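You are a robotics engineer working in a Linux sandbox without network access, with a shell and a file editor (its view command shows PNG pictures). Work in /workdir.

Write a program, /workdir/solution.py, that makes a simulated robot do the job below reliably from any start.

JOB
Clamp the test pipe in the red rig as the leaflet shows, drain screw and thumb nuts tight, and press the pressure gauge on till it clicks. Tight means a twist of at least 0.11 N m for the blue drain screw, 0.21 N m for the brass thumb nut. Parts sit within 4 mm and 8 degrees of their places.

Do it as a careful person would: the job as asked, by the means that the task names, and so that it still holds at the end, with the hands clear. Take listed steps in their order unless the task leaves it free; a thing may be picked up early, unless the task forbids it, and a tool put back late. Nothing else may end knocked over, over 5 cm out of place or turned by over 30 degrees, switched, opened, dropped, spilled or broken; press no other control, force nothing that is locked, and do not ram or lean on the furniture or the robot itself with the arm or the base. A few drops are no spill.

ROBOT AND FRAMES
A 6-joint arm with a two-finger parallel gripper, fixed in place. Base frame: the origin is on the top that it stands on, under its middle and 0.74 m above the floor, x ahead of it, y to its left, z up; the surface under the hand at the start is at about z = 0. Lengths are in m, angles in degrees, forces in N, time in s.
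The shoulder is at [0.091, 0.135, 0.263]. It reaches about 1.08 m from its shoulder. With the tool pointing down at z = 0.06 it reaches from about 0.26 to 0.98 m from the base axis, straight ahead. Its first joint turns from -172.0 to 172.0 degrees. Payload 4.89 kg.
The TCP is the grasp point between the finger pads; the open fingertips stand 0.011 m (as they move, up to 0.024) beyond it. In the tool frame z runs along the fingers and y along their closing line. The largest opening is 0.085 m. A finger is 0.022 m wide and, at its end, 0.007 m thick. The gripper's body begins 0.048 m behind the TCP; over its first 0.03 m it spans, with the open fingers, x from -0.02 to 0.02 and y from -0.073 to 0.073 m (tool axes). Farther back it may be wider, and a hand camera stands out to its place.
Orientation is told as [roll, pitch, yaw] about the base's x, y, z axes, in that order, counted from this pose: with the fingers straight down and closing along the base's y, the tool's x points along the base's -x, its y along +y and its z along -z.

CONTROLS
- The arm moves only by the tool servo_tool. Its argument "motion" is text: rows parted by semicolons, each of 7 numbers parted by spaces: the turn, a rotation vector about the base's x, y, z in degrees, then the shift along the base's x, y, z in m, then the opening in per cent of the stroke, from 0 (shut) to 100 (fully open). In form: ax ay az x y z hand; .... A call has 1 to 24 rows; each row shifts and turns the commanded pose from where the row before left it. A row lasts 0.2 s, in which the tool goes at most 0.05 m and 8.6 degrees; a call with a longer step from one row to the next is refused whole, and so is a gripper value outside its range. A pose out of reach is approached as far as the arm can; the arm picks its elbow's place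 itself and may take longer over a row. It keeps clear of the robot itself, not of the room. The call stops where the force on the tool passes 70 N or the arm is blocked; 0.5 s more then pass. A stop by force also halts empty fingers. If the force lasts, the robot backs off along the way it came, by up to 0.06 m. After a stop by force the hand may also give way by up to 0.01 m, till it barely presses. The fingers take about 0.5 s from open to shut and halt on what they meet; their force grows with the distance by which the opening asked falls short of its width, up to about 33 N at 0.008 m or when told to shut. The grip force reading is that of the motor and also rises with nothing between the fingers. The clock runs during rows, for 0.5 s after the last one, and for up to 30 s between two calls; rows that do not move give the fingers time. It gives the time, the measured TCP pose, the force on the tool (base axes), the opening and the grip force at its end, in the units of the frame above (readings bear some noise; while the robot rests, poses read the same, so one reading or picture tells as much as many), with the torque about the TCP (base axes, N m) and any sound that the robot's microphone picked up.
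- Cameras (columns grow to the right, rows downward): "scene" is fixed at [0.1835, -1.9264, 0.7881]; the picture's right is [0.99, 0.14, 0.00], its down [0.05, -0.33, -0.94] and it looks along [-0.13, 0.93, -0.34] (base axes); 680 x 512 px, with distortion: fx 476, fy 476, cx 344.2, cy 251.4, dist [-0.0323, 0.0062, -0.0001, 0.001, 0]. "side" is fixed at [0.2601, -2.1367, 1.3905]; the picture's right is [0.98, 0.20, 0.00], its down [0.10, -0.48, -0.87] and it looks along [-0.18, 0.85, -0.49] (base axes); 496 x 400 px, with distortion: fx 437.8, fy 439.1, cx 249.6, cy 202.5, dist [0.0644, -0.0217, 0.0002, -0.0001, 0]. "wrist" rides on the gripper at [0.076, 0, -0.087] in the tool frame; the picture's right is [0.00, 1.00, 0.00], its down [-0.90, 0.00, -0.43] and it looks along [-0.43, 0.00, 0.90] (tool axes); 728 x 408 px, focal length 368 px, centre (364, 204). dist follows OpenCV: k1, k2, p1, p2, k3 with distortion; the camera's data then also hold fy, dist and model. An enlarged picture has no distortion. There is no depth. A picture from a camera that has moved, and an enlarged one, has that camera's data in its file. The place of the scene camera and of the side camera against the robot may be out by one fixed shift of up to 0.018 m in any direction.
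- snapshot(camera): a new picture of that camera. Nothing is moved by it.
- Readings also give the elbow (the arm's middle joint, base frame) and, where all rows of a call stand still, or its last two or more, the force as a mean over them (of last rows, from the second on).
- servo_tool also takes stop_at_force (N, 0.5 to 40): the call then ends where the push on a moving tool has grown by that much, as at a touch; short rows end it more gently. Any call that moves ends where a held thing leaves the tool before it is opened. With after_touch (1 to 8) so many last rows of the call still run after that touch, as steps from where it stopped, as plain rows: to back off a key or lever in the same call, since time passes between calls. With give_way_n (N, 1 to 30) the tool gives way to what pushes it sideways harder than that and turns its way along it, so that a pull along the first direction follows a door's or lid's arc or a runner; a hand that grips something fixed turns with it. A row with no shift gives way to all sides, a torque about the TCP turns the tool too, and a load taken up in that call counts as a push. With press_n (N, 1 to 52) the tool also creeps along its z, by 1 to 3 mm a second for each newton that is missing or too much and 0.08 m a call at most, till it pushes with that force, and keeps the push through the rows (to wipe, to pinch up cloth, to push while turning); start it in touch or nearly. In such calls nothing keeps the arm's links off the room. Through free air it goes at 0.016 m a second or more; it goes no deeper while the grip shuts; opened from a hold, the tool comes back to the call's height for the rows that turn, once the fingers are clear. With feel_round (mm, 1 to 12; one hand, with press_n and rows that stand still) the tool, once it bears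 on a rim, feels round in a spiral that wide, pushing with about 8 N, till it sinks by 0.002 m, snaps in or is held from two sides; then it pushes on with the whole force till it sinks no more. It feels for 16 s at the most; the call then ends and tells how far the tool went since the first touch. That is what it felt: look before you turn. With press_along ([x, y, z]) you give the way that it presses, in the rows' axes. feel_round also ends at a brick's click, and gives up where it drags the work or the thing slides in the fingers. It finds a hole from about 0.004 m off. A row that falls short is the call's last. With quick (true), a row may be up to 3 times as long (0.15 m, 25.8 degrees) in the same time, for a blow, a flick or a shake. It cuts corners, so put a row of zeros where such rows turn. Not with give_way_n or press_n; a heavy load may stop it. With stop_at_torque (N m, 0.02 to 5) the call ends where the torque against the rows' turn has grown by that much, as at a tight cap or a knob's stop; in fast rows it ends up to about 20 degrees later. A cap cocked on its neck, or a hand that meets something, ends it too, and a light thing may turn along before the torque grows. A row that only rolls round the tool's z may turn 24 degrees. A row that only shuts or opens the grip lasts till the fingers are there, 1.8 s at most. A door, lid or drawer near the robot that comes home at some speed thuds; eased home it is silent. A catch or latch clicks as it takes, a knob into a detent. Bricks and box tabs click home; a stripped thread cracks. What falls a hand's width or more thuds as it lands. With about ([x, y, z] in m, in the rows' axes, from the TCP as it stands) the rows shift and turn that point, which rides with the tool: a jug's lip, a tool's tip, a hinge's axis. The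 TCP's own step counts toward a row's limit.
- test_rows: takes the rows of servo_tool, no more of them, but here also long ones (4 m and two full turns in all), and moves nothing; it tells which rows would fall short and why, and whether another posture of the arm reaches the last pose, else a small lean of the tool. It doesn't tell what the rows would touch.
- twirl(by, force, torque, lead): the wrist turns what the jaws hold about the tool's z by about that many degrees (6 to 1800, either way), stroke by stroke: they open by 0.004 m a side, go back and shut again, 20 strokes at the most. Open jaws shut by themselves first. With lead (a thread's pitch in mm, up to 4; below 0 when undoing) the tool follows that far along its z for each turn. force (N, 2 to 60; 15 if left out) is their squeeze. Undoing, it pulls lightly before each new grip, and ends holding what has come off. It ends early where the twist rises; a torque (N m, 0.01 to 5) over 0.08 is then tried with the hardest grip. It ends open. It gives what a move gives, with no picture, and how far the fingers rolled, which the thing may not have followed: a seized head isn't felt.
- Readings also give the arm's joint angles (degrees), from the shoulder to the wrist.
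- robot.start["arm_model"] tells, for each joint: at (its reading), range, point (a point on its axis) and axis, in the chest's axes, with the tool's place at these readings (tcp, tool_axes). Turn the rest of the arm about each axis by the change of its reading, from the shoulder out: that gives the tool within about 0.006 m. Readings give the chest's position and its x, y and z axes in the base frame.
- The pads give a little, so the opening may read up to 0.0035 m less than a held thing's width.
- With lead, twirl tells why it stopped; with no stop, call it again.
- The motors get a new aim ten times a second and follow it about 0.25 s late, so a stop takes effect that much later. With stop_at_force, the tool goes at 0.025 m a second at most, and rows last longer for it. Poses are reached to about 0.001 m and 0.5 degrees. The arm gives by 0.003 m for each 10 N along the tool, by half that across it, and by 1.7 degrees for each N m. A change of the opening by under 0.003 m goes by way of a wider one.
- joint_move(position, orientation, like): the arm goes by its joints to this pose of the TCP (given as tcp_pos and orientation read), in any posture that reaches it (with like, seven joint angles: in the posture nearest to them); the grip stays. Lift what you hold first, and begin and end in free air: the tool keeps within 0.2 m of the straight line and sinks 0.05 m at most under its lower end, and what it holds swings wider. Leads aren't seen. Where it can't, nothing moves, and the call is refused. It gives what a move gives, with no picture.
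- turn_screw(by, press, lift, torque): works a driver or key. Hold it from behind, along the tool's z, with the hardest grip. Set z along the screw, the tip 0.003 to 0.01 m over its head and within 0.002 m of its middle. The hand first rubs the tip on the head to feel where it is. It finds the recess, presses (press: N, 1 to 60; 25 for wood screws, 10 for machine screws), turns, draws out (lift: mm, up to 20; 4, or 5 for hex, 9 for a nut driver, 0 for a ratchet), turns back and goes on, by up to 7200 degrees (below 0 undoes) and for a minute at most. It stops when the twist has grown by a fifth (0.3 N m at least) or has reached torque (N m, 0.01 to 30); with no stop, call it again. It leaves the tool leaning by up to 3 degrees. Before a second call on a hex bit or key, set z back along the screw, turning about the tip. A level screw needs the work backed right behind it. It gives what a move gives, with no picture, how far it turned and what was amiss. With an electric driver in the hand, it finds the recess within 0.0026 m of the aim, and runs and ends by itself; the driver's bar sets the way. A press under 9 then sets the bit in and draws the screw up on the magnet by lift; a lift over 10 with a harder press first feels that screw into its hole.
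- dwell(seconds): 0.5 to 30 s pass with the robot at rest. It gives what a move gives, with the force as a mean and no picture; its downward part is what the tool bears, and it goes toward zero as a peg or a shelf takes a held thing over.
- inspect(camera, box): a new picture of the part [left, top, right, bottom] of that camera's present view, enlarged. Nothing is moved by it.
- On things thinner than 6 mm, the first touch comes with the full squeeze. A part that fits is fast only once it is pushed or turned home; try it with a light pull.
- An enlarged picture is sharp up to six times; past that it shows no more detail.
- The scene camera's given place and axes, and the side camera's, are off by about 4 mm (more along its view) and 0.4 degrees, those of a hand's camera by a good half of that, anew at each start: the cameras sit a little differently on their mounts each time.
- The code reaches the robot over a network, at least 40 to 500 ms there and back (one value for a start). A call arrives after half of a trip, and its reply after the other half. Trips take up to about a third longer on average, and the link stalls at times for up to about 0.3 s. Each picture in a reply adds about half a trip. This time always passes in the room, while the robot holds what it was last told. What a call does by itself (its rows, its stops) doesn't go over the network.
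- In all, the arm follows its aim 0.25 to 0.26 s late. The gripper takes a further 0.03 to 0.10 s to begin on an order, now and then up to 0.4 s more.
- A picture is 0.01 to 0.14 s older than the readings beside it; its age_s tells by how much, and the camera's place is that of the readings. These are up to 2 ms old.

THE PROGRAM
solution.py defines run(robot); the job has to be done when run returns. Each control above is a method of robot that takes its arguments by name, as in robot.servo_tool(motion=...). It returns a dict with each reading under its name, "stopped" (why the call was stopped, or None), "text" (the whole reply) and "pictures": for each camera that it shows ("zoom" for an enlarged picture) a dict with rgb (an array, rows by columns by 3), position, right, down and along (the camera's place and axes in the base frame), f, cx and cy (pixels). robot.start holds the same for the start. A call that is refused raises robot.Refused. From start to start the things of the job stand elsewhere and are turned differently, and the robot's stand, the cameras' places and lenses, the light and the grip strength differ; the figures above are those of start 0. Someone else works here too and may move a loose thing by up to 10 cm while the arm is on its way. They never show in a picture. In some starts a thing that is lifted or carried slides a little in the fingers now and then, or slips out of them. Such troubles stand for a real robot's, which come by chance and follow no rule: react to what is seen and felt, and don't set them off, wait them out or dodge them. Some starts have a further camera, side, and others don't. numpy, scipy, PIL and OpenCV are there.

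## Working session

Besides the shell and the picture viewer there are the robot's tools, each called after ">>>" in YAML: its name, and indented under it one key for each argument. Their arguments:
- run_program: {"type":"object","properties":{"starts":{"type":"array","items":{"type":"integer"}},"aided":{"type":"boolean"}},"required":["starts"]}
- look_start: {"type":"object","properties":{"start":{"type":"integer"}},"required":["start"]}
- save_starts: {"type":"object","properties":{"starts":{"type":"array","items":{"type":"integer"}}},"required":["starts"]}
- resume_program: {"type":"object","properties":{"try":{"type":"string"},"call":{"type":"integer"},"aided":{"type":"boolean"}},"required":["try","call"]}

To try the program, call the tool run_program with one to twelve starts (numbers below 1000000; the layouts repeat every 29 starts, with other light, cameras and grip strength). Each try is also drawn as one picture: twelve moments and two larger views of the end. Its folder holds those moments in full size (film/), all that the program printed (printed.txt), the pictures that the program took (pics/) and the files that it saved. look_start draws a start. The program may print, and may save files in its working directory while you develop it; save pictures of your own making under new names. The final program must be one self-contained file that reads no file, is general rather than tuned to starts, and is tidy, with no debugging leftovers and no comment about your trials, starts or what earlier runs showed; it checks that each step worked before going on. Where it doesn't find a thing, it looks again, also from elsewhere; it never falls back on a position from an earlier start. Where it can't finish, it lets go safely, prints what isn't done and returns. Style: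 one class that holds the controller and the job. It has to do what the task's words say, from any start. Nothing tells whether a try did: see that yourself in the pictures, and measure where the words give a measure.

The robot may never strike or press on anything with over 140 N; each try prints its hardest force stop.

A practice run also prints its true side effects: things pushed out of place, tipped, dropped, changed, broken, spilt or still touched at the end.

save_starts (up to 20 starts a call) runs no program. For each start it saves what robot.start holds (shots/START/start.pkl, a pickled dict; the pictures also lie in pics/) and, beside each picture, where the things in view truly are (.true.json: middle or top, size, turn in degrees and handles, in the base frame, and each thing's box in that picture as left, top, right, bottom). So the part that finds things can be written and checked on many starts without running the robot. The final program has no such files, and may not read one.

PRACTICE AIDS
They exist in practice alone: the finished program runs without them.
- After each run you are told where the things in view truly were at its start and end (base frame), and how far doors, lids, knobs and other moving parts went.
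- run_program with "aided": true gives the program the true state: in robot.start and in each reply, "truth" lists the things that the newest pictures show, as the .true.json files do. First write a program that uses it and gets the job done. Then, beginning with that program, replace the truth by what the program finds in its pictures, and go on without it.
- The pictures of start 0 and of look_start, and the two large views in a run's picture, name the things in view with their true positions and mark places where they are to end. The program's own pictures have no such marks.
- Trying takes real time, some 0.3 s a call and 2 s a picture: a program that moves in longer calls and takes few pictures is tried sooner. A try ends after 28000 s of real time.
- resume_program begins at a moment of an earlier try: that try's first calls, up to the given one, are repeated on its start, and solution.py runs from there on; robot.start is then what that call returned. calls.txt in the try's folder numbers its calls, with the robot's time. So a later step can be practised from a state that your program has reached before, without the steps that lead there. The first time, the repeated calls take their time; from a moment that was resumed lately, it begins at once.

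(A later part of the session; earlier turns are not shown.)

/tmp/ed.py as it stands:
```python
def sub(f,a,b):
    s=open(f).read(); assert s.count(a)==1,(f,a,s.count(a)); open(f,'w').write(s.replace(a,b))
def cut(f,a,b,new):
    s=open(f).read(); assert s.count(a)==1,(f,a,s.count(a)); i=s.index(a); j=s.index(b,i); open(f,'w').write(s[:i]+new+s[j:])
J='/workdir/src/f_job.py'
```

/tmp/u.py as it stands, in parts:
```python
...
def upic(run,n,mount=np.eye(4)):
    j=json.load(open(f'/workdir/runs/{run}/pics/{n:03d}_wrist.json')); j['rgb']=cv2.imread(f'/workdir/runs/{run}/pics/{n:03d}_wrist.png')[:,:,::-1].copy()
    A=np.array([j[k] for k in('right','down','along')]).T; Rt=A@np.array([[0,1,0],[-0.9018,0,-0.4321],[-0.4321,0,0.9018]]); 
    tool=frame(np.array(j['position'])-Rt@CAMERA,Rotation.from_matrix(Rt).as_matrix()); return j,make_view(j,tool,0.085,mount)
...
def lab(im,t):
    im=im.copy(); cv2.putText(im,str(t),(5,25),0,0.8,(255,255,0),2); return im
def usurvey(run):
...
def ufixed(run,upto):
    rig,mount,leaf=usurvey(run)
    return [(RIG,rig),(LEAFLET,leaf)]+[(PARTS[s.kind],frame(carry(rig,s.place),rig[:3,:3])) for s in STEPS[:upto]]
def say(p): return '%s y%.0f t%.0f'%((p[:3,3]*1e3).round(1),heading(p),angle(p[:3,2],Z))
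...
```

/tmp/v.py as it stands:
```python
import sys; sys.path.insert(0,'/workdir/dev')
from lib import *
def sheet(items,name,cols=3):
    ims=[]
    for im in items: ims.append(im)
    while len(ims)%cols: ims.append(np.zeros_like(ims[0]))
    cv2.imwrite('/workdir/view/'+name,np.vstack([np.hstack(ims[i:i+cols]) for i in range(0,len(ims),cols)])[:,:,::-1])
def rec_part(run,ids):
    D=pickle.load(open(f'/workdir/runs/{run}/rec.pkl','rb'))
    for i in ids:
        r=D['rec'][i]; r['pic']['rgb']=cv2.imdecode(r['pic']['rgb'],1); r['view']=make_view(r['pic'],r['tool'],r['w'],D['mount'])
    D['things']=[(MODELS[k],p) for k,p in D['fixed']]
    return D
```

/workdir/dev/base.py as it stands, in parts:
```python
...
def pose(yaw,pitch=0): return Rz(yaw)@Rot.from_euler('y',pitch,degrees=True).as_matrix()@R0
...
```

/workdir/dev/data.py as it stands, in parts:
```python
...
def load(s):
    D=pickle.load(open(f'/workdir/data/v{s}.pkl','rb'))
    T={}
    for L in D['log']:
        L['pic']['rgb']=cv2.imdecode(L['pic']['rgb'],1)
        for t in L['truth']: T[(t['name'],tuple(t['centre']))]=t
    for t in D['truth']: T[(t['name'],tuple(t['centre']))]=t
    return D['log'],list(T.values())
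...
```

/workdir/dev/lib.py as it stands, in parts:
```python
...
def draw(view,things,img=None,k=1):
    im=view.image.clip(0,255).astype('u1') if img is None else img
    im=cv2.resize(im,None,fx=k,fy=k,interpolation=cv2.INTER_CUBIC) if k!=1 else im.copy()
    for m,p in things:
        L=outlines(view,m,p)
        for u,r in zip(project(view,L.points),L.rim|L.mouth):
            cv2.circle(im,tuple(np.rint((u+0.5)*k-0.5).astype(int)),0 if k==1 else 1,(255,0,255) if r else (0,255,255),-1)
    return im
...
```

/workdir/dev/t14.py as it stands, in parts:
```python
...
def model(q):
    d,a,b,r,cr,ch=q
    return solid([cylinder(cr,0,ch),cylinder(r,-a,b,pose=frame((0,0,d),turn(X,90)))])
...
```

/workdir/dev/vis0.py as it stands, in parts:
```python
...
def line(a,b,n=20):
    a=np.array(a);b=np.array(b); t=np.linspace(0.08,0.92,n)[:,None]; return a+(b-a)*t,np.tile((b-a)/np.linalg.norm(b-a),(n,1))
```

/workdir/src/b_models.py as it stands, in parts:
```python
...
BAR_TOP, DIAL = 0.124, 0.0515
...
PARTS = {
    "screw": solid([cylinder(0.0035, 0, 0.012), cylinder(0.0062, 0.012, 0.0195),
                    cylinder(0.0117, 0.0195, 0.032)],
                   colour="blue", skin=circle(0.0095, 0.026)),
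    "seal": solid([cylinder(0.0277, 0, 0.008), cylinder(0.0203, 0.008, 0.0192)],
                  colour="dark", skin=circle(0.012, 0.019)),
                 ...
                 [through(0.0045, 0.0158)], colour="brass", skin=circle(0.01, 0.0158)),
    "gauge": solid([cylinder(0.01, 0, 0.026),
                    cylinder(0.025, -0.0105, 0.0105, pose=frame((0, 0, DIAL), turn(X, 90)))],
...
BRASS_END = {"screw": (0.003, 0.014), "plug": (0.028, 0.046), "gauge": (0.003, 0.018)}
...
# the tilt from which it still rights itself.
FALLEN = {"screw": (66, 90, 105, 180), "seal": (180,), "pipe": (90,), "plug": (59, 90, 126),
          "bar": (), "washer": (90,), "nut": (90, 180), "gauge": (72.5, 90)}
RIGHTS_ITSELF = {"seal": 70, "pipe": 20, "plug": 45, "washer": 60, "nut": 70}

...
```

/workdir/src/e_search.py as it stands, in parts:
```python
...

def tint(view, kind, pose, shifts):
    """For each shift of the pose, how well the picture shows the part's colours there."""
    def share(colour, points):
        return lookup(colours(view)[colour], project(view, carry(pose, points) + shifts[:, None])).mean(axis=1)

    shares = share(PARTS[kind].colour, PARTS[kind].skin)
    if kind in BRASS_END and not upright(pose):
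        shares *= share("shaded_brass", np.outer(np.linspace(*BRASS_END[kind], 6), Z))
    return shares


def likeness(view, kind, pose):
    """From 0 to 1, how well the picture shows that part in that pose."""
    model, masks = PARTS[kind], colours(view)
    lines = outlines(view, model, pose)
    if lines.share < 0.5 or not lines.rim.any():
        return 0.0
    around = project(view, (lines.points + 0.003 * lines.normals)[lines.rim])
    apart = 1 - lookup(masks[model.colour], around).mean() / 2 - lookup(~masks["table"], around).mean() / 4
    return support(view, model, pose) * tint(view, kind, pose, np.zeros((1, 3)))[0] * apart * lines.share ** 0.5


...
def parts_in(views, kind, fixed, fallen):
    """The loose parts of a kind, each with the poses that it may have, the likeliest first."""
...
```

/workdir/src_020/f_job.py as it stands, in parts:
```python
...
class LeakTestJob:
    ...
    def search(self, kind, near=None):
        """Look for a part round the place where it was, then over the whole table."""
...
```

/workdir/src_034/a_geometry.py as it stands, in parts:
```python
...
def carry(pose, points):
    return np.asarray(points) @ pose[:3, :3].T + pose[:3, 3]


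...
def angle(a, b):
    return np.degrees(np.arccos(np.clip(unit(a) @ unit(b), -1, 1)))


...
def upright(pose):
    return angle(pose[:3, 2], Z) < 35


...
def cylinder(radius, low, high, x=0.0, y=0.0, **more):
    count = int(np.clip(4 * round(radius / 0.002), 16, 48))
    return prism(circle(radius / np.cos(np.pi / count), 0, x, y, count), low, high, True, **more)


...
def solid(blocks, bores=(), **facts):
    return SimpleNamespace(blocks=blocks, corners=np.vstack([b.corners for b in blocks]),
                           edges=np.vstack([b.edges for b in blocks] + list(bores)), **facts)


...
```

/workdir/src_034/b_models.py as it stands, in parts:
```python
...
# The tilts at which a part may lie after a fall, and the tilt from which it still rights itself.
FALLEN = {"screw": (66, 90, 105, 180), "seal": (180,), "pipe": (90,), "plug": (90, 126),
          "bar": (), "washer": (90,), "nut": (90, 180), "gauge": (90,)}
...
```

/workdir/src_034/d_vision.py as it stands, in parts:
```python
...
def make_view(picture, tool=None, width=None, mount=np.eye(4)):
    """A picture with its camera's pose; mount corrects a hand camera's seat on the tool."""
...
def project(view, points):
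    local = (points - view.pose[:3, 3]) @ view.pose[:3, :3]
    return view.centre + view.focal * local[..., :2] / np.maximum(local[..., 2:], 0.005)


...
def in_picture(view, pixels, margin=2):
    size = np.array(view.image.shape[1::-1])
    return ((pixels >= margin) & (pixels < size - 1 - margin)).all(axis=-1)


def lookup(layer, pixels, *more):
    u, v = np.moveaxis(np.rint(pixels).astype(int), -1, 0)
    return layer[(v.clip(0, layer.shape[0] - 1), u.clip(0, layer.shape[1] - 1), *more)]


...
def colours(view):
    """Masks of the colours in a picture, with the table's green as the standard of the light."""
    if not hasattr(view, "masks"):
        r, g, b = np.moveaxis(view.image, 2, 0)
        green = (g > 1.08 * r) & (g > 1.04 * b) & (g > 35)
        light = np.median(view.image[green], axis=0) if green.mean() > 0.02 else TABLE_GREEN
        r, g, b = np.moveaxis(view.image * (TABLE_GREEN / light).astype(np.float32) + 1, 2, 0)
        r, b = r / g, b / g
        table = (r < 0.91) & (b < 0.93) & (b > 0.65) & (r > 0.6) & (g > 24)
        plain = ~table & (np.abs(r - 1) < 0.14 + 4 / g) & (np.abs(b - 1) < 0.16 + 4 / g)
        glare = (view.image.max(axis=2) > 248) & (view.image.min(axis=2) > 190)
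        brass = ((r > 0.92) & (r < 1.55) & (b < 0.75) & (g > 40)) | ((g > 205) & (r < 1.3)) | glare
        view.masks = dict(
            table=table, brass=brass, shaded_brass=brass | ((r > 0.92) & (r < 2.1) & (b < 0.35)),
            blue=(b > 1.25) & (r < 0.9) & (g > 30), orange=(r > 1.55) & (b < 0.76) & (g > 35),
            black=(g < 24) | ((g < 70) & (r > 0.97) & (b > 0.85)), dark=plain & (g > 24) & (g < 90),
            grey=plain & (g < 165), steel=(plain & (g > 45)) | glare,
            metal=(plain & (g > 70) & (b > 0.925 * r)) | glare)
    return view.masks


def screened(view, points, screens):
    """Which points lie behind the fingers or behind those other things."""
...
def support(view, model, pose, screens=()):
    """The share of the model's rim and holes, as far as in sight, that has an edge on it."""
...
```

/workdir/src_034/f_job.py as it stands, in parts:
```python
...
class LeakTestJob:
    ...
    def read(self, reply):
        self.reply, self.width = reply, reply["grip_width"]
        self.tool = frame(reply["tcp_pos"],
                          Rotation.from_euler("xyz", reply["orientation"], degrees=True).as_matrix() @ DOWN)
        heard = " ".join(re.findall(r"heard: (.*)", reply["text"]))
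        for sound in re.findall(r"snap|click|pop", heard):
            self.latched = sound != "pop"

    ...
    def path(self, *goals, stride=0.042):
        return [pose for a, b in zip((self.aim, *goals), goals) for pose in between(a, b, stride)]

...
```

```bash
cd /workdir; for s in 2 7 14 21; do echo == $s; grep -E "^CASE|DROP tilt|=> look_round|RECOV|FAILED|=> confirm False|=> grip False" runs/035_start$s/log.txt | cut -c1-230 | head -24; done
```

```text
== 2
CASE plug
DROP tilt -61.4191981829005
.=> look_round None {kind=plug pose=(282.3 -658.0 0.0)y-0 t0.0 score=0.689 faced=False}[0] TRUE [('(282.0 -658.0 0.0)', 67.0, 0)] cpu37
RECOVERED plug
CASE gauge
DROP tilt -53.729086439713996
.=> look_round None {kind=gauge pose=(260.9 -529.0 9.7)y-1 t72.5 score=0.587 faced=False}[73] TRUE [('(297.0 -530.0 21.0)', 179.0, 73)] cpu50
RECOVERED gauge
CASE plug
DROP tilt -67.50356936259347
.=> look_round None {kind=plug pose=(267.2 -634.8 0.0)y-0 t0.0 score=0.722 faced=False}[0] TRUE [('(267.0 -635.0 0.0)', -14.0, 0)] cpu61
RECOVERED plug
CASE gauge
DROP tilt -59.47034476262216
.=> look_round None  TRUE [('(256.0 -505.0 38.0)', -130.0, 169)] cpu71
.=> look_round None  TRUE [('(256.0 -505.0 38.0)', -130.0, 169)] cpu77
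.=> look_round None  TRUE [('(256.0 -505.0 38.0)', -130.0, 169)] cpu79
.=> look_round None {kind=gauge pose=(619.7 -633.7 0.0)y134 t0.0 score=0.266 faced=False}[0] TRUE [('(256.0 -505.0 38.0)', -130.0, 169)] cpu83
..=> look_round None  TRUE [('(256.0 -505.0 38.0)', -130.0, 169)] cpu87
.=> confirm False {kind=gauge pose=(619.7 -633.7 0.0)y134 t0.0 score=0.266 faced=False} TRUE [('(256.0 -505.0 38.0)', -130.0, 169)] cpu87
.=> look_round None  TRUE [('(256.0 -505.0 38.0)', -130.0, 169)] cpu91
.=> look_round None  TRUE [('(256.0 -505.0 38.0)', -130.0, 169)] cpu98
.=> look_round None  TRUE [('(256.0 -505.0 38.0)', -130.0, 169)] cpu100
.=> look_round None {kind=gauge pose=(619.5 -634.2 0.0)y134 t0.0 score=0.252 faced=False}[0] TRUE [('(256.0 -505.0 38.0)', -130.0, 169)] cpu102
== 7
CASE plug
DROP tilt 68.98859454765297
.=> look_round None {kind=plug pose=(585.5 -407.4 0.0)y1 t0.0 score=0.572 faced=False}[0] TRUE [('(585.0 -408.0 0.0)', -2.0, 0)] cpu34
RECOVERED plug
CASE gauge
DROP tilt -59.755375752615464
.=> look_round None  TRUE [('(562.0 -415.0 22.0)', 140.0, 79)] cpu45
.=> look_round None  TRUE [('(562.0 -415.0 22.0)', 140.0, 79)] cpu48
.=> look_round None {kind=gauge pose=(590.6 -435.7 9.7)y142 t72.5 score=0.338 faced=False}[73, 90] TRUE [('(562.0 -415.0 22.0)', 140.0, 79)] cpu50
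RECOVERED gauge
CASE plug
DROP tilt 61.13351583756692
.=> look_round None {kind=plug pose=(587.3 -443.4 0.0)y0 t0.0 score=0.438 faced=False}[0] TRUE [('(587.0 -443.0 0.0)', -165.0, 0)] cpu60
RECOVERED plug
CASE gauge
DROP tilt 58.5860074535603
.=> look_round None  TRUE [('(425.0 -292.0 21.0)', -4.0, 73)] cpu71
.=> look_round None {kind=gauge pose=(413.2 -288.4 0.0)y-1 t0.0 score=0.256 faced=False}[0, 0, 72] TRUE [('(425.0 -292.0 21.0)', -4.0, 73)] cpu76
RECOVERED gauge
CASE nut
DROP tilt 64.57333224638893
.=> look_round None {kind=nut pose=(584.9 -442.5 0.0)y-0 t0.0 score=0.683 faced=False}[0, 179] TRUE [('(585.0 -443.0 0.0)', 113.0, 0), ('(498.0 -624.0 0.0)', -103.0, 0)] cpu85
RECOVERED nut
== 14
CASE plug
DROP tilt -60.86769344246242
.=> look_round None {kind=plug pose=(249.4 -530.4 0.1)y-1 t0.0 score=0.672 faced=False}[0] TRUE [('(249.0 -531.0 0.0)', 33.0, 0)] cpu31
RECOVERED plug
CASE gauge
DROP tilt -43.05718436938584
.=> look_round None {kind=gauge pose=(440.4 -553.7 9.7)y160 t72.5 score=0.276 faced=False}[73, 0, 3] TRUE [('(406.0 -542.0 21.0)', -20.0, 73)] cpu42
RECOVERED gauge
CASE plug
DROP tilt -55.03287380585722
.=> look_round None {kind=plug pose=(249.3 -530.1 0.0)y-1 t0.0 score=0.673 faced=False}[0] TRUE [('(249.0 -531.0 0.0)', -48.0, 0)] cpu52
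RECOVERED plug
CASE gauge
DROP tilt -63.15068437640185
.=> look_round None  TRUE [('(305.0 -507.0 38.0)', 28.0, 169)] cpu62
.=> look_round None {kind=gauge pose=(309.1 -550.0 10.5)y45 t90.0 score=0.316 faced=False}[90] TRUE [('(305.0 -507.0 38.0)', 28.0, 169)] cpu68
..=> look_round None  TRUE [('(305.0 -507.0 38.0)', 28.0, 169)] cpu72
.=> look_round None  TRUE [('(305.0 -507.0 38.0)', 28.0, 169)] cpu78
.=> look_round None  TRUE [('(305.0 -507.0 38.0)', 28.0, 169)] cpu84
.=> look_round None  TRUE [('(305.0 -507.0 38.0)', 28.0, 169)] cpu87
.=> look_round None  TRUE [('(305.0 -507.0 38.0)', 28.0, 169)] cpu89
.=> look_round None  TRUE [('(305.0 -507.0 38.0)', 28.0, 169)] cpu93
.=> look_round None  TRUE [('(305.0 -507.0 38.0)', 28.0, 169)] cpu94
.=> look_round None  TRUE [('(305.0 -507.0 38.0)', 28.0, 169)] cpu100
== 21
CASE plug
DROP tilt -55.528090254085654
.=> look_round None {kind=plug pose=(279.2 -664.6 0.0)y1 t0.0 score=0.742 faced=False}[0] TRUE [('(280.0 -664.0 0.0)', -83.0, 0)] cpu32
RECOVERED plug
CASE gauge
DROP tilt 58.104589299933856
.=> look_round None {kind=gauge pose=(302.8 -589.1 9.7)y-160 t72.5 score=0.275 faced=False}[73, 0, 3] TRUE [('(269.0 -600.0 21.0)', 20.0, 73)] cpu43
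RECOVERED gauge
CASE plug
..=> look_round None {kind=plug pose=(242.8 -734.0 0.1)y-2 t0.0 score=0.511 faced=False}[0] TRUE [('(243.0 -734.0 0.0)', -175.0, 0)] cpu52
.=> confirm False {kind=plug pose=(280.0 -670.0 0.0)y-90 t0.0 score=1 faced=False} TRUE [('(243.0 -734.0 0.0)', -175.0, 0)] cpu52
DROP tilt -70.72673077886921
.=> look_round None {kind=plug pose=(262.6 -662.8 0.0)y-1 t0.0 score=0.742 faced=False}[0] TRUE [('(263.0 -662.0 0.0)', -175.0, 0)] cpu58
RECOVERED plug
CASE gauge
DROP tilt -57.468793865385976
.=> look_round None {kind=gauge pose=(355.3 -649.8 9.7)y128 t72.5 score=0.284 faced=False}[73] TRUE [('(327.0 -614.0 21.0)', 130.0, 73)] cpu69
RECOVERED gauge
CASE nut
DROP tilt 54.76401004495936
.=> look_round None {kind=nut pose=(589.5 -412.0 0.0)y1 t0.0 score=0.709 faced=False}[0, 179] TRUE [('(470.0 -629.0 0.0)', 99.0, 0), ('(590.0 -411.0 0.0)', 71.0, 0)] cpu77
RECOVERED nut
```

```bash
cd /workdir; export OMP_NUM_THREADS=1 OPENBLAS_NUM_THREADS=1; python - <<'E'
exec(open('/tmp/ed.py').read())
sub('/workdir/src/b_models.py','"plug": (59, 90, 126)','"plug": (90, 126)')
sub('/workdir/src/b_models.py','"plug": 45,','"plug": 60,')
sub('/workdir/src/b_models.py','"gauge": (72.5, 90)}','"gauge": (74, 90, 101, 124, 146, 169)}')
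E
cat > /tmp/g.py <<'E'
exec(open('/tmp/u.py').read())
# all look_round pairs with a fallen gauge in sight
CASES=[]
for run in sorted(os.listdir('runs')):
    f=f'runs/{run}/rec.pkl'
    if not os.path.exists(f) or not os.path.exists(f'runs/{run}/log.txt') or int(run[:3])<20: continue
    L=open(f'runs/{run}/log.txt').read()
    if 'look_round gauge' not in L: continue
    D=pickle.load(open(f,'rb')); ids=[]; cur=None
    for l in L.split('\n'):
        if re.match(r'\.*look_round gauge',l): cur=[]
        m=re.search(r'#\d+ look (\d+)',l)
        if m and cur is not None: cur.append(int(m.group(1)))
        if '=> look_round' in l and cur is not None:
            T=[t for i in cur for t in (D['rec'][i]['truth'] or []) if t['name']=='pressure gauge']
            if len(cur)==2 and T and T[0]['tilt']>30:
                c=np.array(T[0]['centre']); vs=[]
                for i in cur:
                    r=D['rec'][i]; pic=dict(r['pic'],rgb=cv2.imdecode(r['pic']['rgb'],1)); v=make_view(pic,r['tool'],r['w'],D['mount']); vs.append((pic,r['tool'],r['w'],D['mount']))
                    if not in_picture(v,project(v,c[None]),40)[0] or screened(v,c[None],[])[0]: vs=None; break
                if vs: CASES.append((run,cur,T[0],vs,D['fixed'][:max(2,D['rec'][cur[0]]['nfixed'])]))
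            cur=None
pickle.dump(CASES,open('/tmp/gcases.pkl','wb')); print(len(CASES))
for c in CASES: print(c[0],c[1],c[2]['centre'],c[2]['tilt'])
E
python /tmp/g.py; nproc
```

```text
79
021_start0 [35, 36] [0.725, -0.478, 0.012] 90
021_start3 [25, 26] [0.796, -0.326, 0.016] 94
021_start3 [29, 30] [0.624, -0.538, 0.012] 90
021_start3 [33, 34] [0.624, -0.539, 0.012] 90
021_start3 [37, 38] [0.625, -0.538, 0.012] 90
021_start3 [41, 42] [0.625, -0.538, 0.012] 90
021_start3 [45, 46] [0.625, -0.536, 0.012] 90
021_start3 [49, 50] [0.625, -0.539, 0.012] 90
021_start3 [53, 54] [0.626, -0.538, 0.012] 90
021_start3 [57, 58] [0.624, -0.538, 0.012] 90
021_start3 [61, 62] [0.624, -0.537, 0.012] 90
021_start3 [65, 66] [0.623, -0.539, 0.012] 90
021_start3 [69, 70] [0.623, -0.537, 0.012] 90
021_start3 [73, 74] [0.624, -0.538, 0.012] 90
021_start3 [77, 78] [0.625, -0.538, 0.012] 90
021_start3 [81, 82] [0.624, -0.536, 0.012] 90
021_start7 [19, 20] [0.241, -0.464, 0.021] 84
021_start7 [21, 22] [0.241, -0.464, 0.021] 84
021_start7 [23, 24] [0.241, -0.464, 0.021] 84
021_start7 [25, 26] [0.241, -0.464, 0.021] 84
021_start7 [29, 30] [0.241, -0.464, 0.021] 84
021_start7 [49, 50] [0.241, -0.464, 0.021] 84
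021_start9 [12, 13] [0.482, -0.524, 0.012] 90
021_start9 [16, 17] [0.481, -0.524, 0.012] 90
022_start5 [38, 39] [0.729, -0.755, 0.012] 90
022_start5 [41, 42] [0.729, -0.755, 0.012] 90
022_start5 [44, 45] [0.729, -0.755, 0.012] 90
022_start5 [47, 48] [0.729, -0.755, 0.012] 90
022_start5 [49, 50] [0.729, -0.755, 0.012] 90
022_start5 [52, 53] [0.729, -0.755, 0.012] 90
022_start5 [54, 55] [0.729, -0.755, 0.012] 90
022_start5 [57, 58] [0.729, -0.755, 0.012] 90
023_start11 [64, 65] [0.496, -0.532, 0.012] 90
023_start2 [135, 136] [0.1, -0.633, 0.012] 90
023_start21 [175, 176] [0.487, -0.553, 0.012] 90
023_start21 [177, 178] [0.513, -0.584, 0.012] 90
030_start14 [84, 85] [0.547, -0.242, 0.021] 72
030_start14 [86, 87] [0.547, -0.241, 0.021] 72
030_start14 [88, 89] [0.547, -0.241, 0.021] 72
030_start14 [90, 91] [0.539, -0.258, 0.022] 79
030_start14 [92, 93] [0.539, -0.258, 0.022] 79
030_start14 [94, 95] [0.539, -0.258, 0.022] 79
030_start14 [116, 117] [0.539, -0.258, 0.022] 79
030_start14 [118, 119] [0.539, -0.258, 0.022] 79
030_start14 [120, 121] [0.539, -0.258, 0.022] 79
030_start14 [142, 143] [0.539, -0.258, 0.022] 79
030_start14 [144, 145] [0.539, -0.258, 0.022] 79
030_start14 [146, 147] [0.539, -0.258, 0.022] 79
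030_start14 [168, 169] [0.539, -0.258, 0.022] 79
030_start14 [170, 171] [0.539, -0.258, 0.022] 79
030_start14 [172, 173] [0.539, -0.258, 0.022] 79
030_start14 [194, 195] [0.539, -0.258, 0.022] 79
030_start14 [196, 197] [0.539, -0.258, 0.022] 79
030_start14 [198, 199] [0.539, -0.258, 0.022] 79
035_start14 [17, 18] [0.406, -0.542, 0.021] 73
035_start14 [31, 32] [0.305, -0.507, 0.038] 169
035_start14 [33, 34] [0.305, -0.507, 0.038] 169
035_start14 [35, 36] [0.305, -0.507, 0.038] 169
035_start14 [37, 38] [0.305, -0.507, 0.038] 169
035_start14 [39, 40] [0.305, -0.507, 0.038] 169
035_start14 [41, 42] [0.305, -0.507, 0.038] 169
035_start14 [61, 62] [0.305, -0.507, 0.038] 169
035_start2 [17, 18] [0.297, -0.53, 0.021] 73
035_start2 [31, 32] [0.256, -0.505, 0.038] 169
035_start2 [33, 34] [0.256, -0.505, 0.038] 169
035_start2 [35, 36] [0.256, -0.505, 0.038] 169
035_start2 [44, 45] [0.256, -0.505, 0.038] 169
035_start2 [46, 47] [0.256, -0.505, 0.038] 169
035_start2 [48, 49] [0.256, -0.505, 0.038] 169
035_start2 [57, 58] [0.256, -0.505, 0.038] 169
035_start2 [59, 60] [0.256, -0.505, 0.038] 169
035_start2 [61, 62] [0.256, -0.505, 0.038] 169
035_start2 [83, 84] [0.256, -0.505, 0.038] 169
035_start21 [17, 18] [0.269, -0.6, 0.021] 73
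035_start21 [34, 35] [0.327, -0.614, 0.021] 73
035_start7 [19, 20] [0.562, -0.415, 0.022] 79
035_start7 [21, 22] [0.562, -0.415, 0.022] 79
035_start7 [37, 38] [0.425, -0.292, 0.021] 73
035_start7 [39, 40] [0.425, -0.292, 0.021] 73
1
```

```bash
cd /workdir; export OMP_NUM_THREADS=1 OPENBLAS_NUM_THREADS=1; cat > /tmp/g2.py <<'E'
exec(open('/tmp/u.py').read())
CASES=pickle.load(open('/tmp/gcases.pkl','rb')); seen=collections=None; ims=[]; cnt={}
for run,ids,T,vs,fixed in CASES:
    key=(run,round(T['centre'][0],2),T['tilt']); cnt[key]=cnt.get(key,0)+1
    if cnt[key]>(1 if T['tilt']==90 else 2): continue
    fx=[(MODELS[k],p) for k,p in fixed]; V=[make_view(*a) for a in vs]; t=time.process_time()
    P=parts_in(V,'gauge',fx,True); c=np.array(T['centre']); out=''
    for p in P[:2]:
        d=np.linalg.norm(carry(p.pose,0.0385*Z)[:2]-c[:2])
        out+=' | %s d%.0f s%.2f %s'%('t%.0f'%angle(p.pose[:3,2],Z),d*1e3,p.score,[round(angle(q[:3,2],Z)) for q in p.poses])
    if P:
        p=P[0].pose
        for v in V:
            out+='  (sup %.2f st %.2f tint %.2f like %.2f)'%(support(v,PARTS['gauge'],p),lookup(colours(v)['steel'],project(v,skin_points('gauge',p) if 'skin_points' in globals() else carry(p,PARTS['gauge'].skin))).mean(),tint(v,'gauge',p,np.zeros((1,3)))[0],likeness(v,'gauge',p))
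    print(run,ids,T['tilt'],out,'cpu%.0f'%(time.process_time()-t))
    if T['tilt']!=90:
      for v in V:
        u=np.rint(project(v,c[None])[0]).astype(int); im=draw(v,[(PARTS['gauge'],p.pose) for p in P[:1]],k=2); m=colours(v)['steel']
        im=cv2.copyMakeBorder(im,120,120,120,120,0); ims.append(lab(im[2*u[1]:2*u[1]+240,2*u[0]:2*u[0]+240],ids[0]))
sheet(ims,'s.png',8)
E
python /tmp/g2.py
```

```text
021_start0 [35, 36] 90  | t90 d2 s0.40 [90, 2]  (sup 0.54 st 1.00 tint 1.00 like 0.53)  (sup 0.55 st 1.00 tint 1.00 like 0.52) cpu7
021_start3 [25, 26] 94  | t90 d2 s0.29 [90, 124, 101]  (sup 0.36 st 0.88 tint 0.88 like 0.28)  (sup 0.55 st 1.00 tint 1.00 like 0.47) cpu5
021_start3 [29, 30] 90  | t90 d2 s0.36 [90]  (sup 0.38 st 1.00 tint 1.00 like 0.37)  (sup 0.57 st 1.00 tint 1.00 like 0.57) cpu6
021_start3 [53, 54] 90  | t90 d2 s0.35 [90, 0]  (sup 0.40 st 1.00 tint 1.00 like 0.38)  (sup 0.52 st 1.00 tint 1.00 like 0.52) cpu5
021_start7 [19, 20] 84  cpu4
021_start7 [21, 22] 84  cpu4
021_start9 [12, 13] 90  | t0 d30 s0.26 [0, 169, 146] | t90 d3 s0.26 [90, 71, 146]  (sup 0.08 st 0.50 tint 0.50 like 0.02)  (sup 0.51 st 1.00 tint 1.00 like 0.42) cpu5
022_start5 [38, 39] 90  | t90 d1 s0.42 [90]  (sup 0.71 st 1.00 tint 1.00 like 0.66)  (sup 0.52 st 0.88 tint 0.88 like 0.43) cpu4
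023_start11 [64, 65] 90  | t90 d1 s0.45 [90, 74]  (sup 0.66 st 1.00 tint 1.00 like 0.60)  (sup 0.57 st 1.00 tint 1.00 like 0.56) cpu5
023_start2 [135, 136] 90  | t90 d2 s0.30 [90, 74]  (sup 0.72 st 0.88 tint 0.88 like 0.55)  (sup 0.55 st 0.50 tint 0.50 like 0.24) cpu5
023_start21 [175, 176] 90  | t90 d1 s0.42 [90]  (sup 0.49 st 1.00 tint 1.00 like 0.45)  (sup 0.68 st 1.00 tint 1.00 like 0.64) cpu7
023_start21 [177, 178] 90  | t92 d2 s0.34 [92] | t89 d27 s0.25 [89]  (sup 0.59 st 0.88 tint 0.88 like 0.49)  (sup 0.60 st 1.00 tint 1.00 like 0.54) cpu6
030_start14 [84, 85] 72  | t90 d2 s0.27 [90, 169]  (sup 0.50 st 1.00 tint 1.00 like 0.43)  (sup 0.28 st 1.00 tint 1.00 like 0.22) cpu12
030_start14 [86, 87] 72  cpu13
030_start14 [90, 91] 79  | t146 d4 s0.26 [146, 74, 101, 128]  (sup 0.29 st 1.00 tint 0.67 like 0.17)  (sup 0.59 st 1.00 tint 1.00 like 0.51) cpu13
030_start14 [92, 93] 79  | t124 d4 s0.34 [124, 74, 101, 146]  (sup 0.58 st 1.00 tint 1.00 like 0.55)  (sup 0.37 st 1.00 tint 1.00 like 0.32) cpu16
035_start14 [17, 18] 73  | t74 d1 s0.30 [74, 124, 0, 124]  (sup 0.52 st 1.00 tint 1.00 like 0.50)  (sup 0.55 st 0.50 tint 0.50 like 0.27) cpu6
035_start14 [31, 32] 169  | t169 d1 s0.34 [169, 171]  (sup 0.58 st 0.38 tint 0.38 like 0.22)  (sup 0.84 st 1.00 tint 1.00 like 0.84) cpu9
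035_start14 [33, 34] 169  | t169 d2 s0.43 [169] | t90 d77 s0.32 [90]  (sup 0.61 st 0.75 tint 0.75 like 0.42)  (sup 0.85 st 1.00 tint 0.83 like 0.71) cpu12
035_start2 [17, 18] 73  | t74 d1 s0.59 [74, 101]  (sup 0.65 st 1.00 tint 1.00 like 0.65)  (sup 0.87 st 1.00 tint 1.00 like 0.87) cpu12
035_start2 [31, 32] 169  | t169 d1 s0.32 [169]  (sup 0.88 st 1.00 tint 0.67 like 0.59)  (sup 0.68 st 0.38 tint 0.38 like 0.25) cpu11
035_start2 [33, 34] 169  cpu10
035_start21 [17, 18] 73  | t74 d2 s0.26 [74, 0, 3, 101]  (sup 0.64 st 0.62 tint 0.62 like 0.40)  (sup 0.57 st 0.50 tint 0.50 like 0.28) cpu7
035_start21 [34, 35] 73  | t169 d5 s0.32 [169, 74, 101, 124]  (sup 0.49 st 1.00 tint 1.00 like 0.47)  (sup 0.39 st 1.00 tint 1.00 like 0.36) cpu8
035_start7 [19, 20] 79  | t164 d10 s0.30 [164, 72, 124, 0]  (sup 0.73 st 1.00 tint 1.00 like 0.58)  (sup 0.59 st 0.62 tint 0.62 like 0.33) cpu4
035_start7 [21, 22] 79  cpu4
035_start7 [37, 38] 73  cpu7
035_start7 [39, 40] 73  | t146 d5 s0.27 [146, 0, 124, 169]  (sup 0.61 st 0.75 tint 0.75 like 0.44)  (sup 0.50 st 0.00 tint 0.00 like 0.00) cpu7
```

View /workdir/view/s.png

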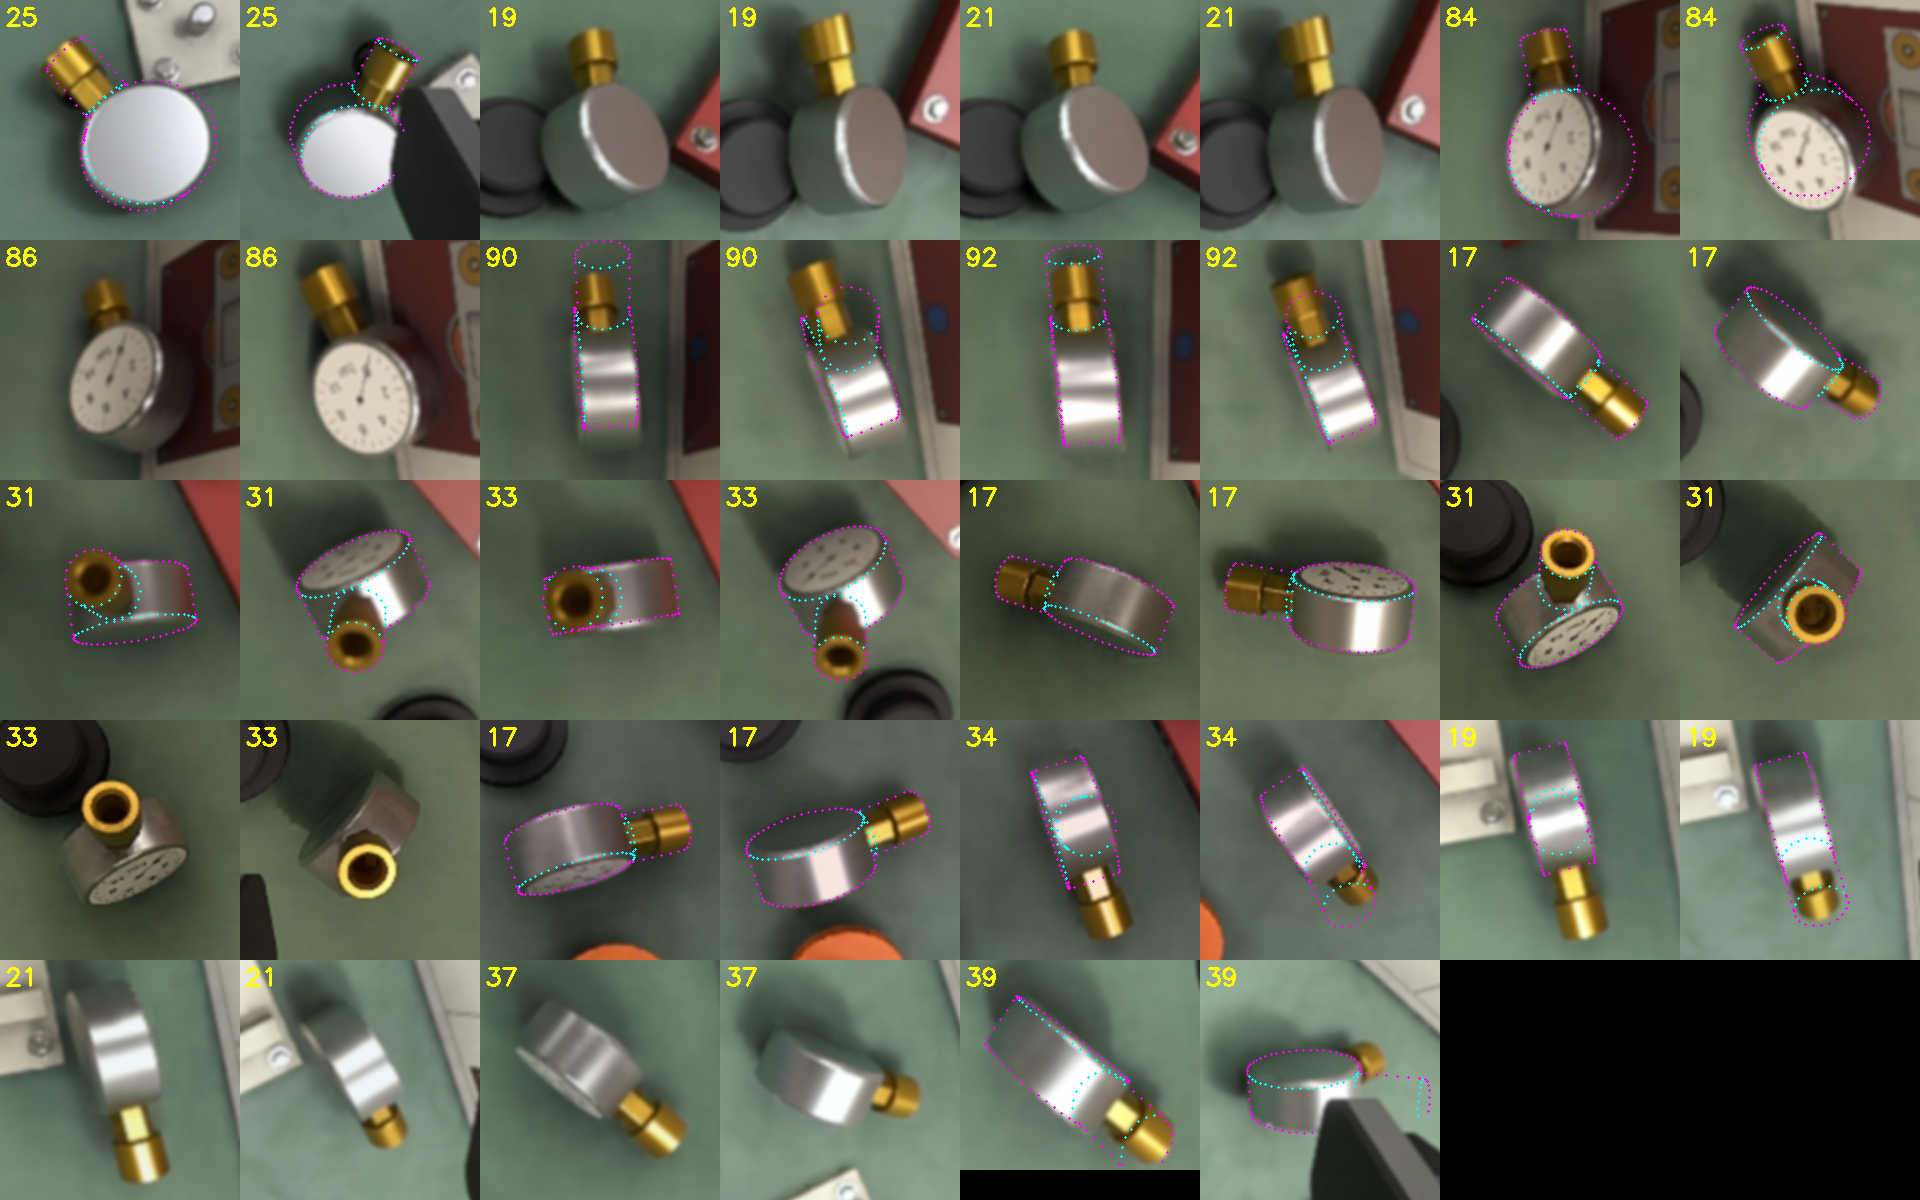

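```bash
cd /workdir; export OMP_NUM_THREADS=1 OPENBLAS_NUM_THREADS=1; grep -n "skin\|shaded_brass\|BRASS_END" src/[a-f]*.py; cat dev/t7.py; python - <<'E'
exec(open('/tmp/u.py').read())
CASES=pickle.load(open('/tmp/gcases.pkl','rb')); ims=[]
r='034_start111'; rig,mount,leaf=usurvey(r); fx=ufixed(r,9)
vs=[upic(r,n,mount)[1] for n in (1490,1493,1502)]
p=parts_in(vs,'gauge',fx,True)[0].pose; print(say(p))
v=vs[2]; u,w=np.meshgrid(np.arange(-0.03,0.03,0.0001),np.arange(-0.005,0.085,0.0001))
pix=project(v,carry(p,np.dstack([0*u,u,w]))); im=cv2.remap(v.image,pix.astype('f4'),None,cv2.INTER_CUBIC).clip(0,255).astype('u1')
for z in range(0,80,5): cv2.line(im,(0,50+z*10),(150 if z%10==0 else 100,50+z*10),(255,255,255),1)
for y in (-10,-7,7,10): cv2.line(im,(300+y*10,0),(300+y*10,40),(255,255,255),1); cv2.line(im,(300+y*10,240),(300+y*10,250),(255,0,255),1)
sheet([im],'s.png',1)
E
```

```text
src/b_models.py:13:# A part's origin is the middle of its underside. skin: points that show its colour.
src/b_models.py:17:                   colour="blue", skin=circle(0.0095, 0.026)),
src/b_models.py:19:                  colour="dark", skin=circle(0.012, 0.019)),
src/b_models.py:21:                  colour="black", skin=np.vstack([circle(0.014, 0.078), circle(0.014, 0.05)])),
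src/b_models.py:24:                  colour="orange", skin=circle(0.021, 0.018)),
src/b_models.py:27:                 colour="metal", skin=np.array([(x, y, 0.012) for y in (-0.013, 0.013)
src/b_models.py:30:                    colour="grey", skin=circle(0.008, 0.007)),
src/b_models.py:32:                 [through(0.0045, 0.0158)], colour="brass", skin=circle(0.01, 0.0158)),
src/b_models.py:35:                   colour="steel", skin=np.array([(x, y, 0.073) for y in (-0.006, 0.006)
src/b_models.py:39:BRASS_END = {"screw": (0.003, 0.014), "plug": (0.028, 0.046), "gauge": (0.003, 0.018)}
src/d_vision.py:76:            table=table, brass=brass, shaded_brass=brass | ((r > 0.92) & (r < 2.1) & (b < 0.35)),
src/e_search.py:57:    shares = share(PARTS[kind].colour, PARTS[kind].skin)
src/e_search.py:58:    if kind in BRASS_END and not upright(pose):
src/e_search.py:59:        shares *= share("shaded_brass", np.outer(np.linspace(*BRASS_END[kind], 6), Z))
src/e_search.py:91:    skin = carry(rest, model.skin).mean(axis=0)
src/e_search.py:92:    shifts = on_level(view, pixels, skin[2]) - skin
src/e_search.py:140:    height = carry(rests[0], model.skin)[:, 2].max()
from lib import *
RG=pickle.load(open('/workdir/data/rigs.pkl','rb'))
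for s in map(int,sys.argv[1:]):
    log,T=load(s); rig,mount=RG[s]; V=views_of(log,mount); t0=time.time()
    leaf=pickle.load(open(f'/workdir/data/surv{s}.pkl','rb'))[0]; out=[]
    for k in PARTS:
        F=parts_in(V[:7],k,[(RIG,rig),(LEAFLET,leaf)],False)
        tp=[true_pose(t) for t in T if KIND[t['name']]==k]; o=''
        for f in F[:len(tp)+2]:
            e=min(np.linalg.norm(f.pose[:3,3]-p[:3,3]) for p in tp)
            o+=('+' if e<0.012 else '-')+'%.0f'%(100*f.score)+('(%.0f)'%(e*1e3) if 0.0025<e<0.012 else '')
        out.append(k+o)
    print(s,' '.join(out),'%.0fs'%(time.time()-t0),flush=True)
[ 231.3 -542.4   10.9] y-56 t74
```

View /workdir/view/s.png

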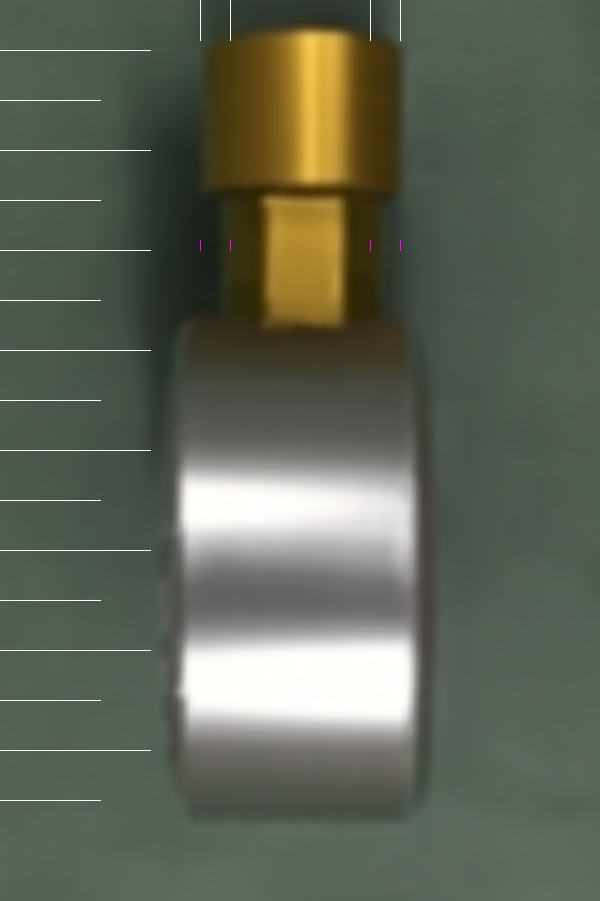

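```bash
cd /workdir; export OMP_NUM_THREADS=1 OPENBLAS_NUM_THREADS=1; cd dev; python t7.py 0 3 5 8 12 17 2>&1 | sed 's/screw.*gauge/gauge/' ; cd ..; cp -r src /tmp/src_pre; python - <<'E'
exec(open('/tmp/ed.py').read())
M,V,S='/workdir/src/b_models.py','/workdir/src/d_vision.py','/workdir/src/e_search.py'
sub(M,'"gauge": solid([cylinder(0.01, 0, 0.026),','"gauge": solid([cylinder(0.01, 0, 0.0155), cylinder(0.0078, 0.0155, 0.026),')
sub(M,'(x, y, 0.073) for y','(x, y, DIAL) for y')
sub(V,'''        brass = ((r > 0.92) & (r < 1.55) & (b < 0.75) & (g > 40)) | ((g > 205) & (r < 1.3)) | glare
        view.masks = dict(
            table=table, brass=brass, shaded_brass=brass | ((r > 0.92) & (r < 2.1) & (b < 0.35)),
''','''        yellow = (r > 0.92) & (r < 1.55) & (b < 0.75) & (g > 40)
        stem = (yellow | ((r > 0.92) & (r < 2.1) & (b < 0.35))).astype(np.uint8)
        view.masks = dict(
            table=table, brass=yellow | ((g > 205) & (r < 1.3)) | glare,
            stem=cv2.morphologyEx(stem, cv2.MORPH_CLOSE, np.ones((15, 15))) > 0,
''')
cut(S,'def tint(view','def likeness','''def skin_of(kind, pose):
    """Points that show a part's colour. The gauge's case mirrors the table but at its top."""
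    points = carry(pose, PARTS[kind].skin)
    return points + 0.0215 * (Z - pose[2, 1] * pose[:3, 1]) if kind == "gauge" else points


def tint(view, kind, pose, shifts):
    """For each shift of the pose, how well the picture shows the part's colours there."""
    def shows(colour, points):
        return lookup(colours(view)[colour], project(view, points + shifts[:, None]))

    skin = skin_of(kind, pose)
    own = shows(PARTS[kind].colour, skin)
    if kind not in BRASS_END or upright(pose):
        return own.mean(axis=1)
    stem = shows("stem", carry(pose, np.outer(np.linspace(*BRASS_END[kind], 6), Z)))
    return (own | shows("stem", skin) * (kind == "gauge")).mean(axis=1) * stem.mean(axis=1)


''')
sub(S,'skin = carry(rest, model.skin).mean(axis=0)','skin = skin_of(kind, rest).mean(axis=0)')
sub(S,'height = carry(rests[0], model.skin)[:, 2].max()','height = skin_of(kind, rests[0])[:, 2].max()')
E
sed -i 's/skin_points/skin_of/g' /tmp/g2.py; python /tmp/g2.py;  cd dev; python t7.py 0 3 5 8 12 17 2>&1 | sed 's/screw.*gauge/gauge/'
```

```text
0 gauge+80 11s
Traceback (most recent call last):
  File "/workdir/dev/t7.py", line 4, in <module>
    log,T=load(s); rig,mount=RG[s]; V=views_of(log,mount); t0=time.time()
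          ~~~~^^^
  File "/workdir/dev/data.py", line 5, in load
    D=pickle.load(open(f'/workdir/data/v{s}.pkl','rb'))
                  ~~~~^^^^^^^^^^^^^^^^^^^^^^^^^^^^^^^^
FileNotFoundError: [Errno 2] No such file or directory: '/workdir/data/v3.pkl'
021_start0 [35, 36] 90  | t90 d1 s0.36 [90, 74]  (sup 0.53 st 1.00 tint 1.00 like 0.53)  (sup 0.47 st 1.00 tint 1.00 like 0.41) cpu7
021_start3 [25, 26] 94  | t90 d2 s0.28 [90, 123, 74, 101]  (sup 0.41 st 1.00 tint 1.00 like 0.37)  (sup 0.42 st 1.00 tint 1.00 like 0.36) cpu6
021_start3 [29, 30] 90  | t90 d2 s0.36 [90]  (sup 0.36 st 1.00 tint 1.00 like 0.35)  (sup 0.60 st 1.00 tint 1.00 like 0.59) cpu4
021_start3 [53, 54] 90  | t90 d2 s0.35 [90, 0]  (sup 0.40 st 1.00 tint 1.00 like 0.39)  (sup 0.52 st 1.00 tint 1.00 like 0.52) cpu5
021_start7 [19, 20] 84  cpu5
021_start7 [21, 22] 84  | t74 d1 s0.25 [74, 72, 90, 90]  (sup 0.17 st 1.00 tint 1.00 like 0.15)  (sup 0.56 st 1.00 tint 1.00 like 0.51) cpu4
021_start9 [12, 13] 90  | t90 d2 s0.45 [90] | t6 d30 s0.27 [6]  (sup 0.71 st 0.75 tint 0.75 like 0.47)  (sup 0.72 st 1.00 tint 1.00 like 0.71) cpu4
022_start5 [38, 39] 90  | t90 d1 s0.43 [90, 101]  (sup 0.67 st 1.00 tint 1.00 like 0.61)  (sup 0.52 st 1.00 tint 1.00 like 0.50) cpu4
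023_start11 [64, 65] 90  | t90 d1 s0.43 [90]  (sup 0.65 st 1.00 tint 1.00 like 0.59)  (sup 0.55 st 1.00 tint 1.00 like 0.54) cpu5
023_start2 [135, 136] 90  | t90 d0 s0.47 [90, 74]  (sup 0.85 st 1.00 tint 1.00 like 0.69)  (sup 0.64 st 1.00 tint 1.00 like 0.54) cpu5
023_start21 [175, 176] 90  | t90 d1 s0.45 [90]  (sup 0.60 st 1.00 tint 1.00 like 0.54)  (sup 0.68 st 1.00 tint 1.00 like 0.64) cpu10
023_start21 [177, 178] 90  | t90 d1 s0.35 [90]  (sup 0.55 st 1.00 tint 1.00 like 0.54)  (sup 0.40 st 1.00 tint 1.00 like 0.37) cpu6
030_start14 [84, 85] 72  | t90 d2 s0.27 [90]  (sup 0.51 st 1.00 tint 1.00 like 0.43)  (sup 0.36 st 1.00 tint 1.00 like 0.27) cpu15
030_start14 [86, 87] 72  cpu13
030_start14 [90, 91] 79  | t77 d2 s0.29 [77, 124, 146, 101]  (sup 0.59 st 1.00 tint 1.00 like 0.51)  (sup 0.40 st 1.00 tint 1.00 like 0.38) cpu13
030_start14 [92, 93] 79  | t74 d1 s0.40 [74, 146, 101, 124]  (sup 0.59 st 1.00 tint 1.00 like 0.57)  (sup 0.49 st 1.00 tint 1.00 like 0.47) cpu12
035_start14 [17, 18] 73  | t72 d1 s0.38 [72, 103, 0, 74]  (sup 0.61 st 1.00 tint 1.00 like 0.59)  (sup 0.59 st 1.00 tint 1.00 like 0.59) cpu5
035_start14 [31, 32] 169  | t169 d1 s0.49 [169]  (sup 0.45 st 0.50 tint 1.00 like 0.45)  (sup 0.83 st 0.75 tint 1.00 like 0.82) cpu6
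035_start14 [33, 34] 169  | t169 d2 s0.55 [169]  (sup 0.66 st 0.50 tint 1.00 like 0.61)  (sup 0.81 st 0.75 tint 1.00 like 0.81) cpu8
035_start2 [17, 18] 73  | t74 d1 s0.63 [74, 101]  (sup 0.75 st 1.00 tint 1.00 like 0.74)  (sup 0.89 st 1.00 tint 1.00 like 0.88) cpu6
035_start2 [31, 32] 169  | t169 d0 s0.61 [169]  (sup 0.88 st 0.75 tint 1.00 like 0.88)  (sup 0.71 st 0.50 tint 1.00 like 0.71) cpu7
035_start2 [33, 34] 169  | t169 d1 s0.60 [169]  (sup 0.81 st 0.62 tint 1.00 like 0.79)  (sup 0.77 st 0.38 tint 1.00 like 0.77) cpu8
035_start21 [17, 18] 73  | t74 d2 s0.49 [74, 101]  (sup 0.71 st 1.00 tint 1.00 like 0.71)  (sup 0.57 st 1.00 tint 1.00 like 0.56) cpu5
035_start21 [34, 35] 73  | t74 d0 s0.42 [74, 101, 0]  (sup 0.62 st 1.00 tint 1.00 like 0.62)  (sup 0.58 st 1.00 tint 0.83 like 0.46) cpu6
035_start7 [19, 20] 79  | t74 d1 s0.44 [74, 101, 124]  (sup 0.66 st 1.00 tint 1.00 like 0.59)  (sup 0.76 st 1.00 tint 0.83 like 0.55) cpu6
035_start7 [21, 22] 79  | t74 d1 s0.39 [74, 100, 124]  (sup 0.62 st 1.00 tint 1.00 like 0.61)  (sup 0.67 st 1.00 tint 0.67 like 0.40) cpu5
035_start7 [37, 38] 73  | t72 d0 s0.39 [72, 101, 123]  (sup 0.72 st 1.00 tint 1.00 like 0.71)  (sup 0.59 st 1.00 tint 0.83 like 0.49) cpu6
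035_start7 [39, 40] 73  | t146 d5 s0.38 [146, 169, 74, 1]  (sup 0.63 st 1.00 tint 1.00 like 0.60)  (sup 0.49 st 0.62 tint 0.00 like 0.00) cpu7
0 gauge+79 13s
Traceback (most recent call last):
  File "/workdir/dev/t7.py", line 4, in <module>
    log,T=load(s); rig,mount=RG[s]; V=views_of(log,mount); t0=time.time()
          ~~~~^^^
  File "/workdir/dev/data.py", line 5, in load
    D=pickle.load(open(f'/workdir/data/v{s}.pkl','rb'))
                  ~~~~^^^^^^^^^^^^^^^^^^^^^^^^^^^^^^^^
FileNotFoundError: [Errno 2] No such file or directory: '/workdir/data/v3.pkl'
```

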